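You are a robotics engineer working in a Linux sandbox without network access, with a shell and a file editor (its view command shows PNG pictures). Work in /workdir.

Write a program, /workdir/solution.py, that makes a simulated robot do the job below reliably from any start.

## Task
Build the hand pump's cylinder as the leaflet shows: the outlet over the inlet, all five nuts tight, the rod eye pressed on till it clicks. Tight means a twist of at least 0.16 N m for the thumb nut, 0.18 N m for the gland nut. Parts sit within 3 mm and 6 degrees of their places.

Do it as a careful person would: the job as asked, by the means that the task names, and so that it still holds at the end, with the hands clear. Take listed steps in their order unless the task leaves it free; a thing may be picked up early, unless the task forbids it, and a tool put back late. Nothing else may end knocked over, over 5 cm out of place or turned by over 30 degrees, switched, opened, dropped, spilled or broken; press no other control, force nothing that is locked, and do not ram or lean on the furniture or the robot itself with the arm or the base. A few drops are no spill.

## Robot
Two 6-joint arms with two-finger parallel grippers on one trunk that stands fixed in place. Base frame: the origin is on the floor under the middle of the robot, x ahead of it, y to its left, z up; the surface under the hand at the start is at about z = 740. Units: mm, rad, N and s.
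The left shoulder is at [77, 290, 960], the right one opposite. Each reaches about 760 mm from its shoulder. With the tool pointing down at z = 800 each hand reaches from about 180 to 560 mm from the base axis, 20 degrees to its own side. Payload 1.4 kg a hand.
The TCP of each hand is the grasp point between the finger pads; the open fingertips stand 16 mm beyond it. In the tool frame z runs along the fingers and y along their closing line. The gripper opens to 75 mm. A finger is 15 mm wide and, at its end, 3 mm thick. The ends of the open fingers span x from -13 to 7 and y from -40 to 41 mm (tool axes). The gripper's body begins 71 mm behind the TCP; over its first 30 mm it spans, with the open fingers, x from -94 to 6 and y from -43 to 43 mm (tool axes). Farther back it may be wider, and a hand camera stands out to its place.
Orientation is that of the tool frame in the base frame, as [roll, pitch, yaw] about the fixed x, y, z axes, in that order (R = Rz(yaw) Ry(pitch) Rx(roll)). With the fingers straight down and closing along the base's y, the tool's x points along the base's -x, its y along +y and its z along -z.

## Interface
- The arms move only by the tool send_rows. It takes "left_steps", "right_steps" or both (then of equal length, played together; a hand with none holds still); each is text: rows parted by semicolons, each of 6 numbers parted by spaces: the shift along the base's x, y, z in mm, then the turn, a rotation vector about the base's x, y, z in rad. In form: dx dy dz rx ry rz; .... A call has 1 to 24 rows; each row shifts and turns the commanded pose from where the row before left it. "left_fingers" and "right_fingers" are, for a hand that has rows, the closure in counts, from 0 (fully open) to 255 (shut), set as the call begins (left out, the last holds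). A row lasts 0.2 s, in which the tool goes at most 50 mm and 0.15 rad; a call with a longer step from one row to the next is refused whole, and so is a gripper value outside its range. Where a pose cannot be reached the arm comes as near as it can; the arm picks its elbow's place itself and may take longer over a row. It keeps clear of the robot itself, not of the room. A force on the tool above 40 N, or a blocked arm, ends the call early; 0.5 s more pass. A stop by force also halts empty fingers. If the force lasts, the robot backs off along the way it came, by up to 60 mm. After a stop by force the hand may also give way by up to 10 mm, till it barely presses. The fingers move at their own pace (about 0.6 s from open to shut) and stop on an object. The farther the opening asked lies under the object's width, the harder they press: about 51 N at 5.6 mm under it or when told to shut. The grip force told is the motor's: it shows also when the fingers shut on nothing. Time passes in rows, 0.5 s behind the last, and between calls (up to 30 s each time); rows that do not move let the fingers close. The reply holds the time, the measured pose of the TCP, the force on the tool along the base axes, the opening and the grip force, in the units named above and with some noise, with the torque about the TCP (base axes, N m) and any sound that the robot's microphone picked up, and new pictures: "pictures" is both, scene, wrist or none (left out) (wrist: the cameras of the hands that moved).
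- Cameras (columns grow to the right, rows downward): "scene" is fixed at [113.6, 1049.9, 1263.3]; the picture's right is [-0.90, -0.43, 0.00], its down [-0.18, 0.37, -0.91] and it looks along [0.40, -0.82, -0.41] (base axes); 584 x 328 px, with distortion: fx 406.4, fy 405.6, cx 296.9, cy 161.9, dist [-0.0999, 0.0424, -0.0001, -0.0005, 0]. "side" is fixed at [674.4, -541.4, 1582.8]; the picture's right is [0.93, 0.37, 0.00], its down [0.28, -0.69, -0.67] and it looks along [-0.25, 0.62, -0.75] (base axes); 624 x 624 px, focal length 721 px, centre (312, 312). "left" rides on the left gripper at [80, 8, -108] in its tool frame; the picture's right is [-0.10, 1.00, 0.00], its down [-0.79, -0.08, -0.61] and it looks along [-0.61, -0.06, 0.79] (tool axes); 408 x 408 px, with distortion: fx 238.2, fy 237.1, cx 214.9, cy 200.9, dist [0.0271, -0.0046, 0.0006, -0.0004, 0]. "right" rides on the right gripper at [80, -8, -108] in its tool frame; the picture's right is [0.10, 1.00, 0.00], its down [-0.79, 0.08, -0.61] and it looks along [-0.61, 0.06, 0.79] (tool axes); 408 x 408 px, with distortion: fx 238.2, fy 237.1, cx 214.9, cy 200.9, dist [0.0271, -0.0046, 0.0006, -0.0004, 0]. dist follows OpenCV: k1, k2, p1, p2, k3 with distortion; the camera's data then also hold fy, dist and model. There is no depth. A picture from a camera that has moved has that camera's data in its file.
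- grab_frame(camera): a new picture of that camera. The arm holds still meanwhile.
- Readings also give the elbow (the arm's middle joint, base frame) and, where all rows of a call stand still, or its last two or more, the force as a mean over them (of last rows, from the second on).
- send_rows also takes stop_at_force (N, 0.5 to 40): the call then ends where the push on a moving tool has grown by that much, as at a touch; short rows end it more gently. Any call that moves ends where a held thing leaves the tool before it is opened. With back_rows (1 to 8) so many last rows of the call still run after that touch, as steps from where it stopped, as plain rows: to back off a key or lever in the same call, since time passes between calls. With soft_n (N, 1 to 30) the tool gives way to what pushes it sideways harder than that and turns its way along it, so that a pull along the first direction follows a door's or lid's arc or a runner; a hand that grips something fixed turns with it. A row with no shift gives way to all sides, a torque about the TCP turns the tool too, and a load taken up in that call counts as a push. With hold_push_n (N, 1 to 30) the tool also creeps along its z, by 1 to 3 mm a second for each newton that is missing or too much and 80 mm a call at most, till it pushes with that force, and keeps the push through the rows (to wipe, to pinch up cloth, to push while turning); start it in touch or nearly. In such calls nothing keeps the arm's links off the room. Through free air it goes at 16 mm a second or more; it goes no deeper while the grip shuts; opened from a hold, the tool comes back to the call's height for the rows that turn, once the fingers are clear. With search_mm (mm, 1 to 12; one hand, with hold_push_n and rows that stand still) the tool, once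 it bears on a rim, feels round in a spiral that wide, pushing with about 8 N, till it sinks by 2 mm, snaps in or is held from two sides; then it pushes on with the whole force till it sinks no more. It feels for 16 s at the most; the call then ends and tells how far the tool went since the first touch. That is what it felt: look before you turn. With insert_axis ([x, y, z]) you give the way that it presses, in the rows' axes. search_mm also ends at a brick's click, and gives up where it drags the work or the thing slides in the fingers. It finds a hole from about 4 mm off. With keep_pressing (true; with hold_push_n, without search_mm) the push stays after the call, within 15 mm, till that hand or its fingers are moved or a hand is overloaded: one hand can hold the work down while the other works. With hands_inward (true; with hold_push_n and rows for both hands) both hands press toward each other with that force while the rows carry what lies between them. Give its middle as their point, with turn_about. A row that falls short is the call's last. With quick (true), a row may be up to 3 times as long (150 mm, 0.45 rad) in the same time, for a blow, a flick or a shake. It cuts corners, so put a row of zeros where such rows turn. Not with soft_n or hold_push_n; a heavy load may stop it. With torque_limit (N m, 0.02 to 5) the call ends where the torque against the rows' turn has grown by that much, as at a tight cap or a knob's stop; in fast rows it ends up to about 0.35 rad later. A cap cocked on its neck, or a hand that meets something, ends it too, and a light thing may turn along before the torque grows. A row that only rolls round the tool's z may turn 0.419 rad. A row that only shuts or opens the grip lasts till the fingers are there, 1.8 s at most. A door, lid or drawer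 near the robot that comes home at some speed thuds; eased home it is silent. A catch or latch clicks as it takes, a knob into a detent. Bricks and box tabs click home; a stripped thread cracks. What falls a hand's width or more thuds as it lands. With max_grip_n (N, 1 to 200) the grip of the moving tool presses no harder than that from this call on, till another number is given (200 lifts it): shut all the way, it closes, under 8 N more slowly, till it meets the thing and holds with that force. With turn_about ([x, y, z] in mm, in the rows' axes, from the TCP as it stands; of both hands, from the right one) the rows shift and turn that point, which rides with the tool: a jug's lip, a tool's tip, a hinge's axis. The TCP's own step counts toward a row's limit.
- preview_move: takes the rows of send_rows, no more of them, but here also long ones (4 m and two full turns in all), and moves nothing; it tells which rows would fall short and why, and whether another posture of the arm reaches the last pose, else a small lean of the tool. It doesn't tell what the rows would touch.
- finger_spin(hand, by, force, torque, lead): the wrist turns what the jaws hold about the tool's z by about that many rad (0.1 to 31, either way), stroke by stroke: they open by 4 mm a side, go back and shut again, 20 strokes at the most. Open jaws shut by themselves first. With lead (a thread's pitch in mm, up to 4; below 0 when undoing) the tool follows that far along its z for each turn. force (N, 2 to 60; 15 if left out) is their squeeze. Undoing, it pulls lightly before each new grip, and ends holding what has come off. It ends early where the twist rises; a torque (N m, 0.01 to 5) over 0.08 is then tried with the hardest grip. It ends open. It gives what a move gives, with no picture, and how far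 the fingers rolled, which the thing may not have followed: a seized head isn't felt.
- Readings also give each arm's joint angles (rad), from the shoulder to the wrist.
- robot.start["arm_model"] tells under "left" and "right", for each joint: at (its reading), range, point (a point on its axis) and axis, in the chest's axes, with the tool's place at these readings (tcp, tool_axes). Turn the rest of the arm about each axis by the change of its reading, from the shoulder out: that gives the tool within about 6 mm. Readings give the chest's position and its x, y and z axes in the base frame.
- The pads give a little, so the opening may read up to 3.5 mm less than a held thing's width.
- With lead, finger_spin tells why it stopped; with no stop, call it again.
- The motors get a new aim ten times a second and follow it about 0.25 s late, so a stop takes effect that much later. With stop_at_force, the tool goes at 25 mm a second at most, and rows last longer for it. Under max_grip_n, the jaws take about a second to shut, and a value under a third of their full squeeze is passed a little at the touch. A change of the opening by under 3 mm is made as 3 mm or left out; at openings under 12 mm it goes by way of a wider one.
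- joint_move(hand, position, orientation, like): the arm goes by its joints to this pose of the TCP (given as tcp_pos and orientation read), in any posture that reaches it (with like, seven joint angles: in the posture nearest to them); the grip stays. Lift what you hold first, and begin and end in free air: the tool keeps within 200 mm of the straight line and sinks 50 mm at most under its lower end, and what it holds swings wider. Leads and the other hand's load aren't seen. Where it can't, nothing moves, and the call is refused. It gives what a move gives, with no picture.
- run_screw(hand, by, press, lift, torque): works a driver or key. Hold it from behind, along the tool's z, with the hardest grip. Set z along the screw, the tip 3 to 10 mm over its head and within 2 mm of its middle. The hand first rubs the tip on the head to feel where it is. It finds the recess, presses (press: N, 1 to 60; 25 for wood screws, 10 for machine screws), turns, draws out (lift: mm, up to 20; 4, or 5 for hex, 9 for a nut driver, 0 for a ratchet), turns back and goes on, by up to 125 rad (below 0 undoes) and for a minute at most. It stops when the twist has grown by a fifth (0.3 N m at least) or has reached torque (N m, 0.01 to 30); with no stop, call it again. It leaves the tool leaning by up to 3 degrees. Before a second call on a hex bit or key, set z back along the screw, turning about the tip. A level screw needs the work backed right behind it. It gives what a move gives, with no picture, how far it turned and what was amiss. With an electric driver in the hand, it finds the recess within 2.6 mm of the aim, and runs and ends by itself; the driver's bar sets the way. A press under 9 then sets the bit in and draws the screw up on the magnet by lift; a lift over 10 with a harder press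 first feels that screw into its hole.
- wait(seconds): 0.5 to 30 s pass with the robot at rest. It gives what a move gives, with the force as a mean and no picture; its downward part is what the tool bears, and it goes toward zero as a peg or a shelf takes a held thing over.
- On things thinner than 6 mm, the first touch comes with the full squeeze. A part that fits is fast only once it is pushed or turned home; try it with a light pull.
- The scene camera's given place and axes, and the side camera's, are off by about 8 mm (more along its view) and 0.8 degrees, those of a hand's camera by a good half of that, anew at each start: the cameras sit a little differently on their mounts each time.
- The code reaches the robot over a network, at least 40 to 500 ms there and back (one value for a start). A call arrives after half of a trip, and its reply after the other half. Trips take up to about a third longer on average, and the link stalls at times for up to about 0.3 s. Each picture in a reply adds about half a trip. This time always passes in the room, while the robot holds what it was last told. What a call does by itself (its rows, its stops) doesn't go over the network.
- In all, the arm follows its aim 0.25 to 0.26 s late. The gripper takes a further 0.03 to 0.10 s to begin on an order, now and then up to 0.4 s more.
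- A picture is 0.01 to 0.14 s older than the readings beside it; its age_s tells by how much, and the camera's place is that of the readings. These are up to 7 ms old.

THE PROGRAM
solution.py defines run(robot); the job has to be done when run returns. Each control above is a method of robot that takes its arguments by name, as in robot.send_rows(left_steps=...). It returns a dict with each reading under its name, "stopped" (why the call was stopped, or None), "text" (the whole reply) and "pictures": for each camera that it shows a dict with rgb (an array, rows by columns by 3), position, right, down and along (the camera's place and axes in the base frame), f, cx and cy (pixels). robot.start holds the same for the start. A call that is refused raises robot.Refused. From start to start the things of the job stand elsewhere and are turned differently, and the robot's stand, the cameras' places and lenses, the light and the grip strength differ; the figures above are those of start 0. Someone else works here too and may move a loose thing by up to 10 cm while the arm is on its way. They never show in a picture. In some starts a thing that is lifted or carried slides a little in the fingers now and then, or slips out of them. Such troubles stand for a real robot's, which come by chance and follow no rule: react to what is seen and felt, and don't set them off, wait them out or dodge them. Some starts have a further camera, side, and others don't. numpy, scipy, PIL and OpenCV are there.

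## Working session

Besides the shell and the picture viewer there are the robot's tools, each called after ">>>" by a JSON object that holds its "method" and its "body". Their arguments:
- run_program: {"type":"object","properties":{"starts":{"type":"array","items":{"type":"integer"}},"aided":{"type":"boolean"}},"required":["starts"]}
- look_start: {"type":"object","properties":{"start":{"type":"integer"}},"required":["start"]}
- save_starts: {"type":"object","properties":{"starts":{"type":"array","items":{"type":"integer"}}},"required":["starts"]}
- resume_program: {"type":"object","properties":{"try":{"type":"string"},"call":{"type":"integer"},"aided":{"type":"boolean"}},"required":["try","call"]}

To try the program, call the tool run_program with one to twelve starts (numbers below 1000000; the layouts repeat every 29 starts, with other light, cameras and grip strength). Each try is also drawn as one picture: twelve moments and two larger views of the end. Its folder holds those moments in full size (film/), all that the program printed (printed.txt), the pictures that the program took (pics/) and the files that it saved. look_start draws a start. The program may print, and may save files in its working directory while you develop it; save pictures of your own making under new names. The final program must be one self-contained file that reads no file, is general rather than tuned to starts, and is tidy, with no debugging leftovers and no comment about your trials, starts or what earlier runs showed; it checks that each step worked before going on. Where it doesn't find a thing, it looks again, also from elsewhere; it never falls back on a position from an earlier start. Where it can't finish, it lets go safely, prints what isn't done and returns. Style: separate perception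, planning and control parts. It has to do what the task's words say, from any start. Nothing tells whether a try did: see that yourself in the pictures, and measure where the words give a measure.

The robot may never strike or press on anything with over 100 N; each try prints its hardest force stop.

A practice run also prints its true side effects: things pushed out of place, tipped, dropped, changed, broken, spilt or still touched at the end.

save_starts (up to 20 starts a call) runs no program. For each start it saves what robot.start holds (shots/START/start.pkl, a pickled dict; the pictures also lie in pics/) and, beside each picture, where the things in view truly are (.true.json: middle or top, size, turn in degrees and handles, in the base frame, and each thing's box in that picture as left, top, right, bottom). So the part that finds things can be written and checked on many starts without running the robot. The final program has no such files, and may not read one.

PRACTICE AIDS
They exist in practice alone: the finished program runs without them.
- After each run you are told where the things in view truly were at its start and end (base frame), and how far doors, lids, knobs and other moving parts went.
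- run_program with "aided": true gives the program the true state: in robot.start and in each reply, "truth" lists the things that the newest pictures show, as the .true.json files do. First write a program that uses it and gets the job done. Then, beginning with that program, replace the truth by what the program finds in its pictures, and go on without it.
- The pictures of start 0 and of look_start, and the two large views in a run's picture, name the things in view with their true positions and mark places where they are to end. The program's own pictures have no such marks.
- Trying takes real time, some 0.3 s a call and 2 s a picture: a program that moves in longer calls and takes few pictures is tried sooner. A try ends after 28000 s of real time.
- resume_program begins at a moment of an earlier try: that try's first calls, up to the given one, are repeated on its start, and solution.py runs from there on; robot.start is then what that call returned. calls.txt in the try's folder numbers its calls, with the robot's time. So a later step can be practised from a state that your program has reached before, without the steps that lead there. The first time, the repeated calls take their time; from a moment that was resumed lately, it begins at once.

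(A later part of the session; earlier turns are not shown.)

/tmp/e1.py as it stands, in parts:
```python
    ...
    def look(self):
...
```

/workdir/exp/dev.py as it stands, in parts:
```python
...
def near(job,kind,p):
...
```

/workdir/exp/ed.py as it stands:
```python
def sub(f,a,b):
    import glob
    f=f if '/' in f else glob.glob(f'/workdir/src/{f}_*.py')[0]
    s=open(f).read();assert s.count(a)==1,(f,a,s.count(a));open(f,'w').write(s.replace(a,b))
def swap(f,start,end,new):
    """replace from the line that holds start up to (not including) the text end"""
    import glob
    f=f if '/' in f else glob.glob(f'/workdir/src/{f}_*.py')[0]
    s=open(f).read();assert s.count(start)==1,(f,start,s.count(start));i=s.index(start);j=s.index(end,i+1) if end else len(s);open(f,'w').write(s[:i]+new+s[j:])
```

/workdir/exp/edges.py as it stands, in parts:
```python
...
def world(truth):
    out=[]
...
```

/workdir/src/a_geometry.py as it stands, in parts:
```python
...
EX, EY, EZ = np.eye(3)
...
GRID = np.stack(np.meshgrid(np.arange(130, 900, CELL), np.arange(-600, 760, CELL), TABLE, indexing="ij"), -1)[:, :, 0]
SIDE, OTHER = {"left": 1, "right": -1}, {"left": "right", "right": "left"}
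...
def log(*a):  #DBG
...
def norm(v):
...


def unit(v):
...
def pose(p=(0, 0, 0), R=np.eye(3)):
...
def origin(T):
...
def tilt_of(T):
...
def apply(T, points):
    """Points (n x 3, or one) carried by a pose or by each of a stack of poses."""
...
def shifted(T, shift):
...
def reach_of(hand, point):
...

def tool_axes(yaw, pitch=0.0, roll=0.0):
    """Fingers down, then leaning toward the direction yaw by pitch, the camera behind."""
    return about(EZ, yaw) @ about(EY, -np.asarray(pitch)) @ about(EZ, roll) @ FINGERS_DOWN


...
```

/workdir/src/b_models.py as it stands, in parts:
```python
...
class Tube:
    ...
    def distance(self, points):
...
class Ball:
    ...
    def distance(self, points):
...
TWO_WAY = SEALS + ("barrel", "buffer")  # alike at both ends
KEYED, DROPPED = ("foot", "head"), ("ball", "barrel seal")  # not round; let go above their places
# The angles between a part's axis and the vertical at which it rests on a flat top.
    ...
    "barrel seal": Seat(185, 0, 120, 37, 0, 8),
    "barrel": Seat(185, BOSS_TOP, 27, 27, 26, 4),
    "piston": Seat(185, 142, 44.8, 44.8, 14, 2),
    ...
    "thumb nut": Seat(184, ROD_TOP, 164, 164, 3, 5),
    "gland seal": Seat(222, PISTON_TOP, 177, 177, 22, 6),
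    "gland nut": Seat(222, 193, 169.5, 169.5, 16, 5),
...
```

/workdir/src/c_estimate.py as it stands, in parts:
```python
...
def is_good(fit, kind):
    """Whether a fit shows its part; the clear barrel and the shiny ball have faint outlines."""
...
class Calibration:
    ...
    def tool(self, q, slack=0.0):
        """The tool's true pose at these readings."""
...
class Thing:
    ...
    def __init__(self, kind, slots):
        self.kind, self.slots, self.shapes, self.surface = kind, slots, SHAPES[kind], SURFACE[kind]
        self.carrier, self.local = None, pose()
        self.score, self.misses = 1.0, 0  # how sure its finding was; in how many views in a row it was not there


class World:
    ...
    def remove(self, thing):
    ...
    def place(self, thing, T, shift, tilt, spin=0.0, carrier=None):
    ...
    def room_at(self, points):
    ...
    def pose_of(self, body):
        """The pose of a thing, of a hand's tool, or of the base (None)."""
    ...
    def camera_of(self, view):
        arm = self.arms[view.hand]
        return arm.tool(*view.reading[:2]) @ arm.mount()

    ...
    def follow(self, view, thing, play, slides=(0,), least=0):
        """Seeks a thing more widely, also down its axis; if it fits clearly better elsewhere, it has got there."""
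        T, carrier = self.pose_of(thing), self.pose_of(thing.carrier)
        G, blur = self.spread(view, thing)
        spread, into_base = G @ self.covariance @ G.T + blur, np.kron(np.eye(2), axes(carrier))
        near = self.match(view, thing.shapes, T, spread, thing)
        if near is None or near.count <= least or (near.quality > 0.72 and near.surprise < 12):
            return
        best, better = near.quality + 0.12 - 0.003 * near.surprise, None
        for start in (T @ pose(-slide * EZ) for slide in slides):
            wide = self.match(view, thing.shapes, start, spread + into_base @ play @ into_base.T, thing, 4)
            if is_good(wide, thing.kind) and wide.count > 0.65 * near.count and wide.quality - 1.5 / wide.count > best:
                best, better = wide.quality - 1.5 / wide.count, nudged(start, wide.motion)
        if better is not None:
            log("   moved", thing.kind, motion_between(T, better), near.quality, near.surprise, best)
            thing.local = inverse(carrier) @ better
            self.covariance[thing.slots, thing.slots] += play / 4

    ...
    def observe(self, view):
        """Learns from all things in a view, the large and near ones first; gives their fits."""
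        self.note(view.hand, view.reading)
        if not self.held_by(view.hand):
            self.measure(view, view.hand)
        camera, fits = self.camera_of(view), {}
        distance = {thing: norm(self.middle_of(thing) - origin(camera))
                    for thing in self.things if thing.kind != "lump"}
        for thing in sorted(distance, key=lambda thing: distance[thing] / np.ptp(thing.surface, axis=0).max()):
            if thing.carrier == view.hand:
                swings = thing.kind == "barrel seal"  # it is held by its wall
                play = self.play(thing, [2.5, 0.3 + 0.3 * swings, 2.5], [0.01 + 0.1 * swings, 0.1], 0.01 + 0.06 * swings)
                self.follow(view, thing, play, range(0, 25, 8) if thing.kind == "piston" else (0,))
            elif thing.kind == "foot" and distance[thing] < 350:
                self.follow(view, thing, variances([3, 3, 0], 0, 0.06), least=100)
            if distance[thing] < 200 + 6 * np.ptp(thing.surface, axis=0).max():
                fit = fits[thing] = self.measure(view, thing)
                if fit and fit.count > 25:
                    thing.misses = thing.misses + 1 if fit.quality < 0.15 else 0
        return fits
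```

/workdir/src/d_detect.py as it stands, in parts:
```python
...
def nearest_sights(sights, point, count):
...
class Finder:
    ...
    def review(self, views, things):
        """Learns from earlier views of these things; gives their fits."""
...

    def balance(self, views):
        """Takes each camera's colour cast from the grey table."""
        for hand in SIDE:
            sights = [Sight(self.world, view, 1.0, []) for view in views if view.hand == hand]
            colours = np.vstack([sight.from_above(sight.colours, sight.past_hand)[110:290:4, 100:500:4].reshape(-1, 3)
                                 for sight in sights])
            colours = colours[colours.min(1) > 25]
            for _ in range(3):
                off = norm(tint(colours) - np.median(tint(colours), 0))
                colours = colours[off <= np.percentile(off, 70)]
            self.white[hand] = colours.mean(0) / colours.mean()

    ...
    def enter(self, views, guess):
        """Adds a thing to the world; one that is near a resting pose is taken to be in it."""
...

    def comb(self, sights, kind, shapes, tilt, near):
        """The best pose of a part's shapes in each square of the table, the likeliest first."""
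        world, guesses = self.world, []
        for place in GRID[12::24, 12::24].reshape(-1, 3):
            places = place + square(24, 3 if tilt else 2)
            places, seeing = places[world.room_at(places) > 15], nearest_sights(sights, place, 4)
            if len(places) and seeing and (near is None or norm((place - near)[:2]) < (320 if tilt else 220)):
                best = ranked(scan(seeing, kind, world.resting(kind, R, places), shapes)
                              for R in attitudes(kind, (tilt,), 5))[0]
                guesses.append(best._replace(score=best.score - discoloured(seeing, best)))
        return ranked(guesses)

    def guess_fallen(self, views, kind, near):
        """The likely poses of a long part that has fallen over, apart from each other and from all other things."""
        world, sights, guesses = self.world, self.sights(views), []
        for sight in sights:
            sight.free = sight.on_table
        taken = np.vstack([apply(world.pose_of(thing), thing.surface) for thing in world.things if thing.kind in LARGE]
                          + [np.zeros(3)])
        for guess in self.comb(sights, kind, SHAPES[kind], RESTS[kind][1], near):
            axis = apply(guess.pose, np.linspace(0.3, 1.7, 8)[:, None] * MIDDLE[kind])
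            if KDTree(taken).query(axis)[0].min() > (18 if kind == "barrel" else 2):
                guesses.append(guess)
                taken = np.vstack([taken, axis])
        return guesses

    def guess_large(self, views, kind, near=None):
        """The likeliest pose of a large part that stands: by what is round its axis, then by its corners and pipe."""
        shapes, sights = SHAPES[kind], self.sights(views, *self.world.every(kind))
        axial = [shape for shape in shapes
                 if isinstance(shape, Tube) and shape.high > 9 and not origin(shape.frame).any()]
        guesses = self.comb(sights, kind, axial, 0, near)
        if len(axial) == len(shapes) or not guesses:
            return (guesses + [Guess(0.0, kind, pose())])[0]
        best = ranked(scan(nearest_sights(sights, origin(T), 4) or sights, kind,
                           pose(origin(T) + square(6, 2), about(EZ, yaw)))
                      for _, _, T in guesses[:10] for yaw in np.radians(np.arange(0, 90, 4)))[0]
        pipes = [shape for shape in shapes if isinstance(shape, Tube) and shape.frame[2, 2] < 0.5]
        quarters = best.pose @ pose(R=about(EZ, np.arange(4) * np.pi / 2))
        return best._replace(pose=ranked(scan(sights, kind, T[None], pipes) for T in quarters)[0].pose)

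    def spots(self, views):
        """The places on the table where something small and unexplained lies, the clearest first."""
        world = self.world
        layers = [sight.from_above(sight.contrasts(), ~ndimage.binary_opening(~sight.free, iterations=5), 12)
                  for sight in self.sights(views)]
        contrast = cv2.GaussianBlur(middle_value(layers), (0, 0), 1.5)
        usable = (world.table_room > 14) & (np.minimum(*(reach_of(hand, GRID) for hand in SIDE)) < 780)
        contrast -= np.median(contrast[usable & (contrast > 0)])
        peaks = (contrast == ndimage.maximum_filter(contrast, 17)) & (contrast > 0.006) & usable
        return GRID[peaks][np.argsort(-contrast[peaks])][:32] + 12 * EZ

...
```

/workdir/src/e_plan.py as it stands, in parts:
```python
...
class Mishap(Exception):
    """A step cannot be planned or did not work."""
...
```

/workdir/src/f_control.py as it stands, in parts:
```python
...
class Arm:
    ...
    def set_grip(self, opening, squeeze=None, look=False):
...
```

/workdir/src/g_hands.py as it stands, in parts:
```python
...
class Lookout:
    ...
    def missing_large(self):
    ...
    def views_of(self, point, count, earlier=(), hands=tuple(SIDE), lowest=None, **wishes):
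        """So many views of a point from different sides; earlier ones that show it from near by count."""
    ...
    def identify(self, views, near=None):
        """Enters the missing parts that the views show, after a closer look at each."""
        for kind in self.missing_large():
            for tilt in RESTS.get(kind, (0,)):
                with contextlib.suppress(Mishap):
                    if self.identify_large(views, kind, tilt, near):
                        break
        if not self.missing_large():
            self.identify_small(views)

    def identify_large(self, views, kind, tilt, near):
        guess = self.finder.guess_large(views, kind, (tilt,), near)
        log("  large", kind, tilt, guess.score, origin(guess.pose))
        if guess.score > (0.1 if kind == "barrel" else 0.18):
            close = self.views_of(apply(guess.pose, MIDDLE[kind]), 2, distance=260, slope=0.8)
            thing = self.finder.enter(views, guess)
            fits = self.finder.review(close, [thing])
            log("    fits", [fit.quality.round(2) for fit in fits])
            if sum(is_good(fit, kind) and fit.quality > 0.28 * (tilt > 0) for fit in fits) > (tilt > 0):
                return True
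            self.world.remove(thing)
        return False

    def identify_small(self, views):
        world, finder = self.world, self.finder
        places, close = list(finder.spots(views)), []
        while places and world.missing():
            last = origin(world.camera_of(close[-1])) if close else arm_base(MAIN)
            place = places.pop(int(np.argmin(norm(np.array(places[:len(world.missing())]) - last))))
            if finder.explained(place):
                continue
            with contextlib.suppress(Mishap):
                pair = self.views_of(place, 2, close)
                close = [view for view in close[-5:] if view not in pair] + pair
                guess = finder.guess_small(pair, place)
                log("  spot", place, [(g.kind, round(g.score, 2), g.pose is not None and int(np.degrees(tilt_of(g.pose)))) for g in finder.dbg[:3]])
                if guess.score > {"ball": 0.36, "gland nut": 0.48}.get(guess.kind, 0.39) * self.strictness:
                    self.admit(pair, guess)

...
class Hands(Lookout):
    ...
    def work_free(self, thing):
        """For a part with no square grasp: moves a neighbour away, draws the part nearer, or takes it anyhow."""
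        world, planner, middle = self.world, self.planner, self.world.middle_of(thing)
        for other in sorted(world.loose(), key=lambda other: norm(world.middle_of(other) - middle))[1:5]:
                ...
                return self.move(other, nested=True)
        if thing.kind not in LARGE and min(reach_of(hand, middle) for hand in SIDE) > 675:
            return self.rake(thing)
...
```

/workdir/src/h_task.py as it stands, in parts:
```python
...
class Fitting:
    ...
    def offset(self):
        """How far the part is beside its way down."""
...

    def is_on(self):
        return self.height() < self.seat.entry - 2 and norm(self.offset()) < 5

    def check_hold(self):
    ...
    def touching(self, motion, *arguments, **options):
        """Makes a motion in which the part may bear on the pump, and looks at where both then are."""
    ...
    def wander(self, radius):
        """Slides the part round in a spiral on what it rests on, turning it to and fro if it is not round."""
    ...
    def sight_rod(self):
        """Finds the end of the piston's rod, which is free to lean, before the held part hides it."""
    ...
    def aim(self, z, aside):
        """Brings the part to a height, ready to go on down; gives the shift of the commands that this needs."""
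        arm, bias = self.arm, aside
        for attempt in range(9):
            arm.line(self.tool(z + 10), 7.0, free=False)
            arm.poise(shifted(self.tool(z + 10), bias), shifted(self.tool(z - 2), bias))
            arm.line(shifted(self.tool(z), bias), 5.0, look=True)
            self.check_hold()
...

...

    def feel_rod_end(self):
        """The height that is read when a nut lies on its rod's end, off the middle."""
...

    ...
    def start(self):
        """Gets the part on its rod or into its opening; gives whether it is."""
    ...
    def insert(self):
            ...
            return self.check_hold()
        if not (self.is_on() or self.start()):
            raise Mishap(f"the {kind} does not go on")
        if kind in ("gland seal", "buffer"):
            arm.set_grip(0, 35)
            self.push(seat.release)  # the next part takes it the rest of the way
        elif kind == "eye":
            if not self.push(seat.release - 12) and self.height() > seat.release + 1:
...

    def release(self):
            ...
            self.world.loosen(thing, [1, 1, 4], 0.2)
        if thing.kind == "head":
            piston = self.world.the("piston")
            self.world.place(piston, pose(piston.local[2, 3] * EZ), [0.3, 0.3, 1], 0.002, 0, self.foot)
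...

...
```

```bash
cd /workdir/exp; export OMP_NUM_THREADS=1; cat > e2.py <<'E'
from ed import *
sub('d','''            places, seeing = places[world.room_at(places) > 15], nearest_sights(sights, place, 4)
''','''            places = places[(world.room_at(places) > 15) & (least_reach(places) < 830)]
            seeing = nearest_sights(sights, place, 4)
''')
sub('d','''(np.minimum(*(reach_of(hand, GRID) for hand in SIDE)) < 780)''','''(least_reach(GRID) < 780)''')
sub('g','''min(reach_of(hand, middle) for hand in SIDE) > 675''','''least_reach(middle) > 675''')
sub('a','''def tool_axes(''','''def least_reach(points):
    return np.minimum(*(reach_of(hand, points) for hand in SIDE))


def tool_axes(''')
sub('d','''            if KDTree(taken).query(axis)[0].min() > (18 if kind == "barrel" else 2):
''','''            gap = np.min([KDTree(taken).query(axis)[0]] + [solid.distance(axis) for solid in world.fixtures])
            if gap > (18 if kind == "barrel" else 2):
''')
swap('g','''        for kind in self.missing_large():
            for tilt''','''    def identify_small''','''        for kind in self.missing_large():
            if not self.confirm(views, self.finder.guess_large(views, kind, near)) and kind in RESTS:
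                any(self.confirm_fallen(guess) for guess in self.finder.guess_fallen(views, kind, near, 320)[:3])
        if not self.missing_large():
            self.identify_small(views)

    def close_views(self, guess, least):
        """Two near views of a large part's guessed place, if the guess scores enough and there is room to look."""
        with contextlib.suppress(Mishap):
            if guess.score > least:
                return self.views_of(apply(guess.pose, MIDDLE[guess.kind]), 2, distance=260, slope=0.8)
        return []

    def confirm(self, views, guess):
        close = self.close_views(guess, 0.1 if guess.kind == "barrel" else 0.18)
        return bool(close) and self.finder.bears_out(close, self.finder.enter(views, guess), 0.0, 1)

    def confirm_fallen(self, guess):
        least = 0.07 if guess.kind == "barrel" else 0.18
        close = self.close_views(guess, least)
        return any(better.score > least + 0.01 and self.finder.bears_out(close, self.finder.enter(close, better), 0.24, 2)
                   for better in self.finder.guess_fallen(close, guess.kind, apply(guess.pose, MIDDLE[guess.kind]), 60)[:1])

''')
sub('d','''    def balance(self''','''    def bears_out(self, views, thing, quality, count):
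        """Whether so many of the views show a thing that well; if not, it is struck out."""
        shown = sum(is_good(fit, thing.kind) and fit.quality > quality for fit in self.review(views, [thing])) >= count
        if not shown:
            self.world.remove(thing)
        return shown

    def balance(self''')
sub('d','def comb(self, sights, kind, shapes, tilt, near):','def comb(self, sights, kind, shapes, tilt, near, radius):')
sub('d','< (320 if tilt else 220)','< radius')
sub('d','def guess_fallen(self, views, kind, near):','def guess_fallen(self, views, kind, near, radius):')
sub('d','RESTS[kind][1], near)','RESTS[kind][1], near, radius)')
sub('d','axial, 0, near)','axial, 0, near, 220)')
# guided piston
sub('c','''        self.score, self.misses = 1.0, 0  #''','''        self.guided = False  # it is held, but runs in another part
        self.score, self.misses = 1.0, 0  #''')
sub('c','''            if thing.carrier == view.hand:
                swings''','''            if thing.carrier == view.hand and not thing.guided:
                swings''')
sub('c','''        best, better = near.quality + 0.12 - 0.003 * near.surprise, None
''','''        best, better = max(near.quality + 0.12 - 0.003 * near.surprise, 0.68 * (len(slides) > 1)), None
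''')
# fitting
sub('b','''KEYED, DROPPED =''','''SNUG = ("barrel", "gland seal")  # it takes a firm push to learn whether these are in line
DRIVES = {"barrel": ("barrel seal", PLATE_TOP), "gland nut": ("gland seal", 173.0)}  # what a part takes down, how far
KEYED, DROPPED =''')
sub('b','Seat(185, BOSS_TOP, 27, 27, 26, 4)','Seat(185, BOSS_TOP, 27, 27, 28, 4)')
sub('b','Seat(222, PISTON_TOP, 177, 177, 22, 6)','Seat(222, PISTON_TOP, 177, 177, 25, 6)')
sub('h','''        return self.height() < self.seat.entry - 2 and norm(self.offset()) < 5
''','''        return self.height() < self.seat.entry - (7 if self.thing.kind in SNUG else 2) and self.in_line()
''')
sub('h','''    def is_on(self):''','''    def in_line(self):
        return norm(self.offset()) < 5 and tilt_of(self.world.pose_of(self.thing)) < 0.2

    def is_on(self):''')
swap('h','''        arm = self.arm
        for tries, shift in''','''    def feel_rod_end''','''        arm, kind = self.arm, self.thing.kind
        for tries, shift in enumerate((0, 0, 1.3, -1.3, 2.4, -2.4)):
            if kind in ("disc", "head"):
                self.sight_rod()
            bias = self.aim(entry + (7 if kind == "barrel" else 3), shift * unit(arm.tool()[:3, 0] * [1, 1, 0]))
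            self.touching(arm.line, shifted(self.tool(entry - 3.5), bias), 3.0, free=False)
            if self.height() > entry - 2:
                force = 4 if kind in SNUG else min(self.seat.push, 4 + 3 * tries, 13)
                self.touching(arm.press, [self.tool(entry - 3)] * 6, -force * EZ, 1.0)
            for radius in (1.8, 2.5 + 0.2 * tries):
                if self.height() > entry - 2:
                    self.wander(radius)
                hopeful = kind == "barrel" or (kind in SNUG and self.height() < entry - 0.7 + 0.3 * tries)
                if hopeful and self.push(entry - 10, 3) and self.is_on():
                    return True
            if kind == "barrel" and self.height() > entry + 2.5:  # it stands on the seal
                return False
            miss = norm(self.offset())
            if kind not in SNUG and miss < 9 and self.height() < entry - (sink if miss < 2.3 else 2):
                return True
        return False

    def push(self, goal, margin=2.5):
        """Pushes the part down to a height or a snap, harder while it stays behind; gives whether it got there."""
        arm, kind, seat, bias = self.arm, self.thing.kind, self.seat, np.zeros(3)
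        force, step, stalls, arm.heard = 0.0, 8.0, 0, ""
        for _ in range(30):
            z = self.height()
            if kind == "eye" and any(sound in arm.heard for sound in ("snap", "click")):
                return True
            unguided = kind in SNUG and z > seat.entry - 3
            if z < goal + 0.8 or stalls > 1 or (kind in SNUG and z > seat.entry - 7 and not self.in_line()):
                break
            to, most = max(z - step, goal - 1), seat.push * (0.8 if unguided else 1)
            poses = [shifted(self.tool(level), bias) for level in np.r_[np.linspace(z, to, 5), to]]
            self.touching(arm.press, poses, -force * EZ, 1.0)
            gone, drift = z - self.height(), (origin(arm.tool()) - origin(self.tool(z))) * [1, 1, 0]
            log("       force", force)
            if unguided:
                bias = bias - unit(drift) * max(0.8 * norm(drift) - 1, 0)
            stalls += gone < 0.5 and force >= most * (0.45 if z < goal + margin else 1)
            force = np.clip(force + np.clip(0.5 * (self.height() - to) + 3 * (gone < 1), -5, 6), 0, most)
            step = np.clip(2 * gone, 2, 20)
        return self.height() < goal + margin

''')
sub('h','''        arm, bias = self.arm, aside
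        for attempt in range(9):
''','''        arm, bias = self.arm, aside
        for attempt in range(9):
            if norm(self.thing.local[:3, 2] - self.hold[:3, 2]) > 0.35:
                raise Mishap(f"the {self.thing.kind} has turned in the fingers")
''')
sub('h','''        if not (self.is_on() or self.start()):
            raise Mishap(f"the {kind} does not go on")
        if kind in ("gland seal", "buffer"):
            arm.set_grip(0, 35)
            self.push(seat.release)  # the next part takes it the rest of the way
''','''        if kind == "gland seal":
            arm.set_grip(0, 35)
        if not (self.is_on() or self.start()):
            raise Mishap(f"the {kind} does not go on")
        self.thing.guided = kind == "piston"
        if kind in ("gland seal", "buffer"):
            arm.set_grip(0, 35)
            self.push(seat.release)
            if self.height() > seat.release + 8:  # the next part can take it that far
                raise Mishap(f"the {kind} does not go down")
''')
sub('h','''        if thing.kind == "head":
            piston =''','''        if thing.kind in DRIVES and self.done:
            driven, height = DRIVES[thing.kind]
            self.world.place(self.world.the(driven), pose(height * EZ), 0.5, 0.006, 0, self.foot)
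        if thing.kind == "head":
            piston =''')
E
PYTHONPATH=. python e2.py; grep -n -A3 "^def unit" ../src/a_geometry.py; for s in 24 26 17 27; do echo == $s; awk '/=====/{exit} /spot|large|!!/' ../runs/041_start$s/log.txt | tr -d "()'[]," | sed 's/  */ /g' | awk '{print $1,$2=="spot"?"":$2,$3,$4,$6,$7,$8,$9,$10,$11,$12}' | tr '\n' ';' | cut -c1-1900; echo; done
```

```text
44:def unit(v):
45-    return v / (norm(v)[..., None] + 1e-12)
46-
47-
== 24
24 large foot 0 560. 6. 739.5    ;28 large head 0 752. 200. 740.    ;31 large piston 0 598. 216. 740.    ;34 large barrel 0 548. 162. 740.    ;39  492. -92. thumb nut 0.72 0 thumb nut 0.68;41  522. -260. disc 0.62 0 None 0.0 False ;41  500. -142. gland seal 0.78 0 gland nut 0.18;43  532. -170. barrel seal 0.86 0 gland nut 0.23;45  500. -394. thumb nut 0.71 0 thumb nut 0.39;46  426. -362. eye 0.6 90 eye 0.57 90 eye;48  296. -294. thumb nut 0.71 1 thumb nut 0.48;49  462. -266. thumb nut 0.32 176 ball 0.26 0;50  510. -322. gland nut 0.47 1 thumb nut 0.38;53  528. -40. gland nut 0.33 169 gland nut 0.27;55  646. -146. thumb nut 0.75 0 thumb nut 0.55;56  618. -80. buffer 0.79 1 buffer 0.36 88 gland;60  596. 246. gland nut 0.33 78 gland nut 0.32;63  406. -600. gland nut 0.33 98 gland nut 0.1;65  334. -600. ball 0.01 0 None 0.0 False gland;67  456. -192. None 0.0 False thumb nut -0.01 4;70  694. 158. gland nut 0.26 9 gland nut 0.17;74  772. 262. gland nut 0.21 6 ball 0.15 0;78  564. -52. gland nut 0.37 154 gland nut 0.27;80  374. -196. ball 0.1 0 thumb nut 0.04 116;83  644. 16. gland nut 0.25 89 gland nut 0.1;83  380. -170. None 0.0 False thumb nut -0.01 165;84  420. -100. ball 0.09 0 thumb nut 0.08 88;86  366. -554. gland nut 0.04 3 gland nut 0.01;88  626. 42. gland nut 0.43 28 gland nut 0.29;92  626. -16. gland nut 0.4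 89 gland nut 0.16;94  352. -278. gland nut 0.3 116 gland nut 0.08;96  390. -128. gland nut 0.19 113 gland nut 0.17;98  502. 20. gland nut 0.32 92 gland nut 0.2;101  560. 226. gland nut 0.27 172 gland nut 0.26;104  798. 160. gland nut 0.24 11 gland nut 0.2;129  462. -264. ball 0.36 1 thumb nut 0.16 5;131  336. -598. gland nut 0.1 82 None 0.0 False;132  510. -322. gland nut 0.43 1 thumb nut 0.36;135  528. -40. gland nut 0.3 87 gland nut 0.27;137  394. -572. gland nut 0.04 3 gland nut 0.04;138  434. -600. gland nut 0.05 79 gland nut 0.03;141  692. 146. gland nut

== 26
24 large foot 0 376. 240. 739.5    ;27 large head 0 364. 412. 740.    ;29 large piston 0 522. 286. 740.    ;31 large barrel 0 408. 554. 740.    ;35  238. 240. thumb nut 0.7 1 thumb nut 0.49;36  346. 122. thumb nut 0.69 0 thumb nut 0.35;38  542. 132. gland nut 0.66 1 gland nut 0.39;38  426. 64. barrel seal 0.83 0 thumb nut 0.07;39  356. 54. gland seal 0.61 1 gland nut 0.21;42  222. -34. thumb nut 0.74 1 thumb nut 0.47;44  202. 56. buffer 0.79 0 buffer 0.33 90 ball;46  152. 212. gland nut 0.34 79 gland nut 0.17;46  152. 162. gland nut 0.31 79 gland nut 0.19;46  152. 184. gland nut 0.28 100 gland nut 0.18;48  372. -78. thumb nut 0.38 170 thumb nut 0.37;49  414. -44. buffer 0.26 89 buffer 0.11 3 None;52  504. -72. thumb nut 0.7 0 thumb nut 0.48;54  378. -162. thumb nut 0.38 9 thumb nut 0.38;60  158. -302. gland nut 0.16 85 gland nut 0.15;60  154. -350. gland nut 0.16 85 gland nut 0.16;62  154. -168. gland nut 0.39 81 gland nut 0.18;65  426. -112. None 0.0 False gland nut -0.01 8;68  152. 342. gland nut 0.15 92 gland nut 0.14;70  152. 428. gland nut 0.37 84 gland nut 0.21;72  532. 358. gland nut 0.29 89 gland nut 0.13;74  580. 354. gland nut 0.34 77 gland nut 0.33;76  604. 352. gland nut 0.18 17 gland nut 0.18;76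  530. 316. gland nut 0.34 86 gland nut 0.33;76  654. 350. gland nut 0.54 72 gland nut 0.15;79  358. 468. gland nut 0.27 177 gland nut 0.26;79  318. 454. gland nut 0.27 13 gland nut 0.27;79  416. 448. gland nut 0.06 93 gland nut 0.05;81  360. 168. gland nut 0.39 90 gland nut 0.26;84  822. 356. gland nut 0.36 147 gland nut 0.33;120  372. -78. ball 0.34 3 thumb nut 0.13 83;121  376. -162. eye 0.62 54 eye 0.41 95 eye;121  414. -44. disc 0.67 0 None 0.0 False ;137  154. -356. gland nut 0.34 77 gland nut 0.17;137  426. -112. gland nut 0.07 26 gland nut 0.07;139  150. -170. gland nut 0.28 85 gland nut 0.17;142  150. 398. gland nut 0.27 90 gland nut 0.17;145  612. 348. gl

== 17
24 large foot 0 488. -108. 739.5    ;26 large head 0 408. 154. 740.    ;29 large piston 0 688. 172. 740.    ;32 large barrel 0 534. 114. 740.    ;37  324. -120. thumb nut 0.73 0 thumb nut 0.51;39  364. -222. gland seal 0.75 1 gland nut 0.14;41  390. -344. disc 0.79 0 None 0.0 False ;41  416. -268. barrel seal 0.8 0 gland nut 0.23;42  310. -428. buffer 0.58 43 buffer 0.39 7 buffer;43  282. -470. thumb nut 0.69 1 thumb nut 0.44;43  334. -372. thumb nut 0.53 1 thumb nut 0.36;45  432. -472. gland nut 0.71 179 gland nut 0.67;48  572. -300. thumb nut 0.39 89 thumb nut 0.37;50  630. -138. ball 0.51 0 gland nut 0.21 20;53  530. -18. thumb nut 0.74 0 thumb nut 0.54;54  380. -402. gland nut 0.05 92 None 0.0 False;56  462. -164. gland nut 0.24 87 gland nut 0.18;58  392. 212. gland nut 0.31 79 gland nut 0.31;61  494. 500. gland nut 0.04 81 gland nut 0.03;61  528. 496. gland nut 0.06 89 gland nut 0.04;64  708. 200. gland nut 0.43 4 gland nut 0.39;68  244. -162. gland nut 0.16 89 gland nut 0.09;71  378. 104. gland nut 0.3 11 gland nut 0.23;71  288. -182. gland nut 0.25 130 gland nut 0.22;75  356. 182. gland nut 0.31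 8 gland nut 0.2;78  602. 486. gland nut 0.28 132 gland nut 0.07;81  408. 512. gland nut 0.27 134 gland nut 0.05;81  348. 148. gland nut 0.28 17 gland nut 0.24;84  330. -260. None 0.0 False thumb nut -0.01 92;88  468. 168. gland nut 0.15 100 gland nut 0.12;88  462. 140. gland nut 0.13 7 gland nut 0.09;91  730. 172. gland nut 0.4 90 gland nut 0.18;95  428. -104. gland nut 0.38 104 buffer 0.25 75;97  262. -408. gland nut 0.16 46 gland nut 0.11;123  572. -304. eye 0.71 89 eye 0.64 90 eye;

== 27
24 large foot 0 500. 28. 739.5    ;27 large head 0 468. 356. 740.    ;30 large piston 0 670. 92. 740.    ;33 large barrel 0 482. 186. 740.    ;37  400. 14. buffer 0.76 0 buffer 0.37 90 ball;39  320. -94. thumb nut 0.7 0 thumb nut 0.38;41  310. -178. thumb nut 0.7 0 thumb nut 0.49;43  450. -376. eye 0.69 90 eye 0.68 89 eye;45  514. -248. disc 0.74 0 None 0.0 False ;48  590. -226. thumb nut 0.74 1 thumb nut 0.54;50  472. -136. gland seal 0.75 1 gland nut 0.29;50  516. -170. barrel seal 0.83 0 gland nut 0.22;51  466. -304. gland nut 0.39 1 thumb nut 0.32;52  512. -310. thumb nut 0.12 82 thumb nut 0.1;54  406. -70. ball 0.62 0 gland nut 0.25 3;58  578. 56. thumb nut 0.72 0 thumb nut 0.51;60  274. 188. gland nut 0.41 90 gland nut 0.22;62  258. -160. gland nut 0.23 114 gland nut 0.12;66  408. -600. gland nut 0.08 92 gland nut 0.07;66  358. -600. gland nut 0.08 175 gland nut 0.04;68  256. -600. gland nut 0.17 91 gland nut 0.15;71  452. 416. gland nut 0.28 98 gland nut 0.25;75  480. -28. thumb nut 0.33 98 gland nut 0.25;79  692. 114. gland nut 0.37 88 gland nut 0.35;83  534. -600. gland nut 0.37 98 gland nut 0.14;83  482. -600. gland nut 0.12 90 gland nut 0.1;87  500. 408. gland nut 0.13 160 gland nut 0.13;90  430. -262. None 0.0 False gland nut -0.01 91;92  532. 362. gland nut 0.03 7 gland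 nut 0.02;94  524. 324. gland nut 0.03 87 gland nut 0.02;94  438. -210. None 0.0 False gland nut -0.08 6;98  512. -32. gland nut 0.32 7 eye 0.3 87;100  444. -178. thumb nut 0.07 82 thumb nut 0.05;100  366. -288. None 0.0 False thumb nut -0.06 9;103  704. 84. ball 0.07 0 gland nut 0.04 2;128  378. 286. gland nut 0.37 79 gland nut 0.27;130  390. 356. gland nut 0.43 89 gland nut 0.24;130  442. 266. gland nut 0.25 83 gland nut 0.2;130  412. 270. gland nut 0.34 76 gland nut 0.13;133  466. -302. gland nut 0.71 1 gland nut 0.51;
```

```bash
cd /workdir; ls; wc -l src/*.py; cat shim.sh; cat solution.py; cat exp/full.py; cat exp/mock.py
```

```text
exp
old
pics
runs
shim.sh
shots
solution.py
src
start0
truth.py
v
   225 src/a_geometry.py
   271 src/b_models.py
   530 src/c_estimate.py
   365 src/d_detect.py
   464 src/e_plan.py
   189 src/f_control.py
   337 src/g_hands.py
   529 src/h_task.py
  2910 total
#!/bin/sh
# usage: shim.sh module "args"
printf "import sys\nsys.path.insert(0,'/workdir/exp')\nfrom $1 import *\ndef run(robot):\n    go(robot,$2)\n" > /workdir/solution.py
import sys
sys.path.insert(0,'/workdir/exp')
from full import *
def run(robot):
    go(robot,hang=4)
"""runs the builder with logging and checkpoints; RESUME=(path) to go on from one"""
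from lib import *
import lib,traceback,resource
cv2.setNumThreads(1)
class Spy:
    def __init__(s,robot): s.r=robot;s.start=robot.start;s.n=0;s.Refused=robot.Refused;s.truth=[];s.clock=0;s.pics=0;s.t0=time.time()
    def __getattr__(s,name):
        f=getattr(s.r,name)
        def call(**k):
            o=f(**k);s.n+=1;s.clock=o.get('clock',s.clock);s.pics+=len(o.get('pictures') or {})
            if o.get('truth'): s.truth=true_things(o['truth'])
            extra=[l for l in o['text'].split('\n') if l and not l.startswith(('left_','right_','chest','clock','stops so','left joints allow','right joints allow','truth'))]
            if extra: lib.log(f'[{s.n}]',' | '.join(extra)[:200])
            if time.time()-s.t0>8600: raise KeyboardInterrupt
            return o
        return call
SPY=[None];LOG=[None]
def log(*a):
    t=' '.join(str(np.round(x,2) if isinstance(x,(float,np.ndarray,np.floating)) else x) for x in a).replace('np.float64','').replace('np.float32','')
    LOG[0].write(f'{SPY[0].n:4d} {t}\n');LOG[0].flush()
BAD=[0,5]
def say(*a):
    log('!!',*a);print(f'[{SPY[0].n}]',*a);BAD[0]+=1
    if BAD[0]==BAD[1]: raise SystemExit
import fcntl,ctypes,contextlib
LIBC=ctypes.CDLL('libc.so.6')
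@contextlib.contextmanager
def slot(n=4):
    while True:
        for i in range(n):
            f=open(f'/tmp/slot{i}','w')
            try: fcntl.flock(f,fcntl.LOCK_EX|fcntl.LOCK_NB)
            except OSError: f.close();continue
            try: yield
            finally: LIBC.malloc_trim(0);f.close()
            return
        import select;select.select([],[],[],2)
lib.log=log;lib.print=say
def save(job,k):
    keep={}
    for h,a in job.arms.items():
        keep[h]=a.robot,a.reply,a.view._maps;a.robot=None;a.reply={k:v for k,v in a.reply.items() if k!='pictures'};a.view._maps=None
    room=job.world.table_room;job.world.table_room=np.float16(room);sm={h:a.view.smooth for h,a in job.arms.items()}
    for a in job.arms.values(): a.view.smooth=None
    pickle.dump((SPY[0].n,k,job),open(f'ck_{SPY[0].n}.pkl','wb'));job.world.table_room=room
    for h,a in job.arms.items(): a.robot,a.reply,a.view._maps=keep[h];a.view.smooth=sm[h]
def load(path):
    n,k,job=pickle.load(open(path,'rb'));job.world.table_room=np.float64(job.world.table_room)
    for a in job.arms.values(): a.view.smooth=cv2.GaussianBlur(a.view.rgb.astype(np.float32),(0,0),.6)
    for t in job.world.things: t.shapes,t.surface=SHAPES[t.kind],SURFACE[t.kind]
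    W=job.world
    if len(W.arms['left'].values)==37:
        C=W.covariance
        for at in (74,37): C=np.insert(np.insert(C,at,0,0),at,0,1);C[at,at]=64
        W.covariance=C;adrift=set()
        for i,(h,a) in enumerate(W.arms.items()): a.values=np.r_[a.values,0];a.slots=slice(38*i,38*i+38);job.arms[h].adrift=adrift
        for t in W.things: t.slots=slice(t.slots.start+2,t.slots.stop+2)
    job.__dict__.setdefault("fitting",None)
    return n,k,job
_take=Arm.take
def take(self,reply):
    _take(self,reply)
    if self.hand in (reply.get('pictures') or {}):
        W=self.world;p={k:v for k,v in reply['pictures'][self.hand].items() if k!='rgb'}
        pickle.dump((SPY[0].n,self.hand,p,tuple(self.view.reading),{h:a.values.copy() for h,a in W.arms.items()},[(t.kind,W.pose_of(t),t.carrier if isinstance(t.carrier,str) else None,self.fits.get(t) and self.fits[t][3:]) for t in W.things],[t for _,_,t in SPY[0].truth]),open('views.pkl','ab'))
Arm.take=take
def truly(job,kind,p):
    T=[(norm(origin(P)[:2]-p[:2]),t) for k,P,t in SPY[0].truth if k==kind]
    if not T: return ''
    t=min(T,key=lambda x:x[0])[1];return f"z{t['foot_top_z'][0]-740:.0f}"+(f" tilt{t['tilt']}" if t['tilt']>1 and kind!='ball' else '')
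def go(robot,resume=None,last=99,hook=None,hang=0):
    if hang and int(robot.start['left_tcp_pos'][0]*10)%hang==0:
        _at=Fitting.pose_at;print('hang');d=about(EZ,robot.start['left_tcp_pos'][1]*7)@EX*3
        Fitting.pose_at=lambda s,z:shifted(_at(s,z),d*(s.thing.kind=='barrel seal' and z>80))
    spy=SPY[0]=Spy(robot);LOG[0]=open('log.txt','w');out=[];t0=time.time()
    try:
        if resume:
            spy.n,k,job=load(resume)
            for a in job.arms.values(): a.robot=spy
            a=job.arms['left'];a.take({k:v for k,v in robot.start.items() if k!='pictures'});a.hold_here()
        else:
            job=Builder(spy);k=0
            with slot(): job.survey()
            out.append(f'survey@{spy.n} missing {job.world.missing()}')
            for t in job.world.things: log('have',t.kind,job.world.middle_of(t),int(np.degrees(tilt_of(t.local))),t.score)
            save(job,0)
        if hook: return hook(job)
        steps=job.steps()
        while k<min(last,len(steps)):
            verb,f,a=steps[k];log('=====',k,verb,a,spy.clock);BAD[0]=0;job.attempt(f,*a);k+=1;save(job,k);LIBC.malloc_trim(0);th=job.fitted.get((a+(None,))[:2]) or job.fitted['head',None]
            out.append(f"{verb[0] if verb!='fit' else a[0].replace('thumb ','').replace('barrel seal','seal').replace('gland ','g')}@{spy.n} {truly(job,th.kind,origin(job.world.pose_of(th)))}".strip())
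        job.withdraw();out.append('END')
    except Mishap as e: say('Stopped',e);job.withdraw()
    except (SystemExit,KeyboardInterrupt): pass
    except BaseException: log(traceback.format_exc());print(traceback.format_exc()[-700:])
    finally: print(', '.join(out),f't={spy.clock} pics={spy.pics} real={time.time()-t0:.0f} cpu={time.process_time():.0f} mem={resource.getrusage(0).ru_maxrss//1000}')
"""runs all steps on a blind ideal robot, to catch errors of code"""
import full,lib,sys
from full import *
class Fake:
    Refused=KeyError
    def __init__(s,job): s.job=job;s.T={h:a.aim for h,a in job.arms.items()};s.w={h:75. for h in SIDE};s.start={};s.rows=0
    def reply(s,stop=None):
        o={'text':'','stopped':stop,'clock':s.rows*.2}
        for h in SIDE: o.update({h+'_tcp_pos':origin(s.T[h]),h+'_orientation':Rotation.from_matrix(axes(s.T[h])).as_euler('xyz'),h+'_grip_width':s.w[h],h+'_force':[0,0,0],h+'_wrist_torque':[0,0,0]})
        return o
    def send_rows(s,**k):
        W=s.job.world;stop=None
        for h in SIDE:
            for r in k.get(h+'_steps','').split(';'):
                if r: s.T[h]=nudged(s.T[h],np.array(r.split(),float));s.rows+=1
            if h+'_fingers' in k:
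                s.w[h]=75*(1-k[h+'_fingers']/255)
                if s.w[h]==0:
                    tip=apply(W.pose_of(h),10*EZ);t=min((t for t in W.things if t.kind in GRIPS and ('nut' in t.kind or not isinstance(t.carrier,Thing))),key=lambda t:abs(norm(apply(W.pose_of(t),GRIPS[t.kind].point[2]*EZ)-tip)-{'foot':48,'barrel seal':25}.get(t.kind,0)));s.w[h]=GRIPS[t.kind].width;s.t=t
        if 'torque_limit' in k:
            if s.t.local[2,3]>W.the('head').local[2,3]+NUT_SEATS[s.t.kind]: s.t.local=shifted(s.t.local,-.9*EZ)
            else: stop='the torque grew';s.T['left']=s.last
        s.last=s.T['left'];s.rows+=4
        o=s.reply(stop)
        if stop: o['text']='commanded pose is now the measured'
        if any(t.kind=='eye' and W.pose_of(t)[2,3]<935 and W.pose_of(t)[2,3]>925 for t in W.held_by('left')): o['text']='heard: click'
        return o
Fake.joint_move=lambda s,**k:s.reply()
n,k,job=load(sys.argv[1]);W=job.world
if len(W.arms['left'].values)==36:
    N=World(MOUNTS);N.readings,N.fixtures,N.table_room,N.pegs=W.readings,W.fixtures,W.table_room,W.pegs
    for h in SIDE: N.arms[h].values[:36]=W.arms[h].values;job.arms[h].world=N;job.arms[h].model=N.arms[h]
    for t in W.things: N.add(t.kind,t.local,1,.01)
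    job.world=job.planner.world=job.finder.world=N;job.strictness=1
spy=SPY[0]=Spy(Fake(job));LOG[0]=open('/tmp/mocklog.txt','w');Arm.sees=lambda s,t:True;lib.load_friction=lambda h,q:0*q;lib.STIFFNESS=STIFFNESS*1e3;World.choose=World.reverse=lambda *a:None
Lookout.find_foot=lambda s:None
for a in job.arms.values(): a.robot=spy;a.lead*=0;a.model.values[a.model.BACKLASH]=0
for verb,f,a in job.steps()[k:]:
    job.attempt(f,*a);print(verb,a[0],spy.n,int(spy.clock),end='; ')
job.withdraw()
```

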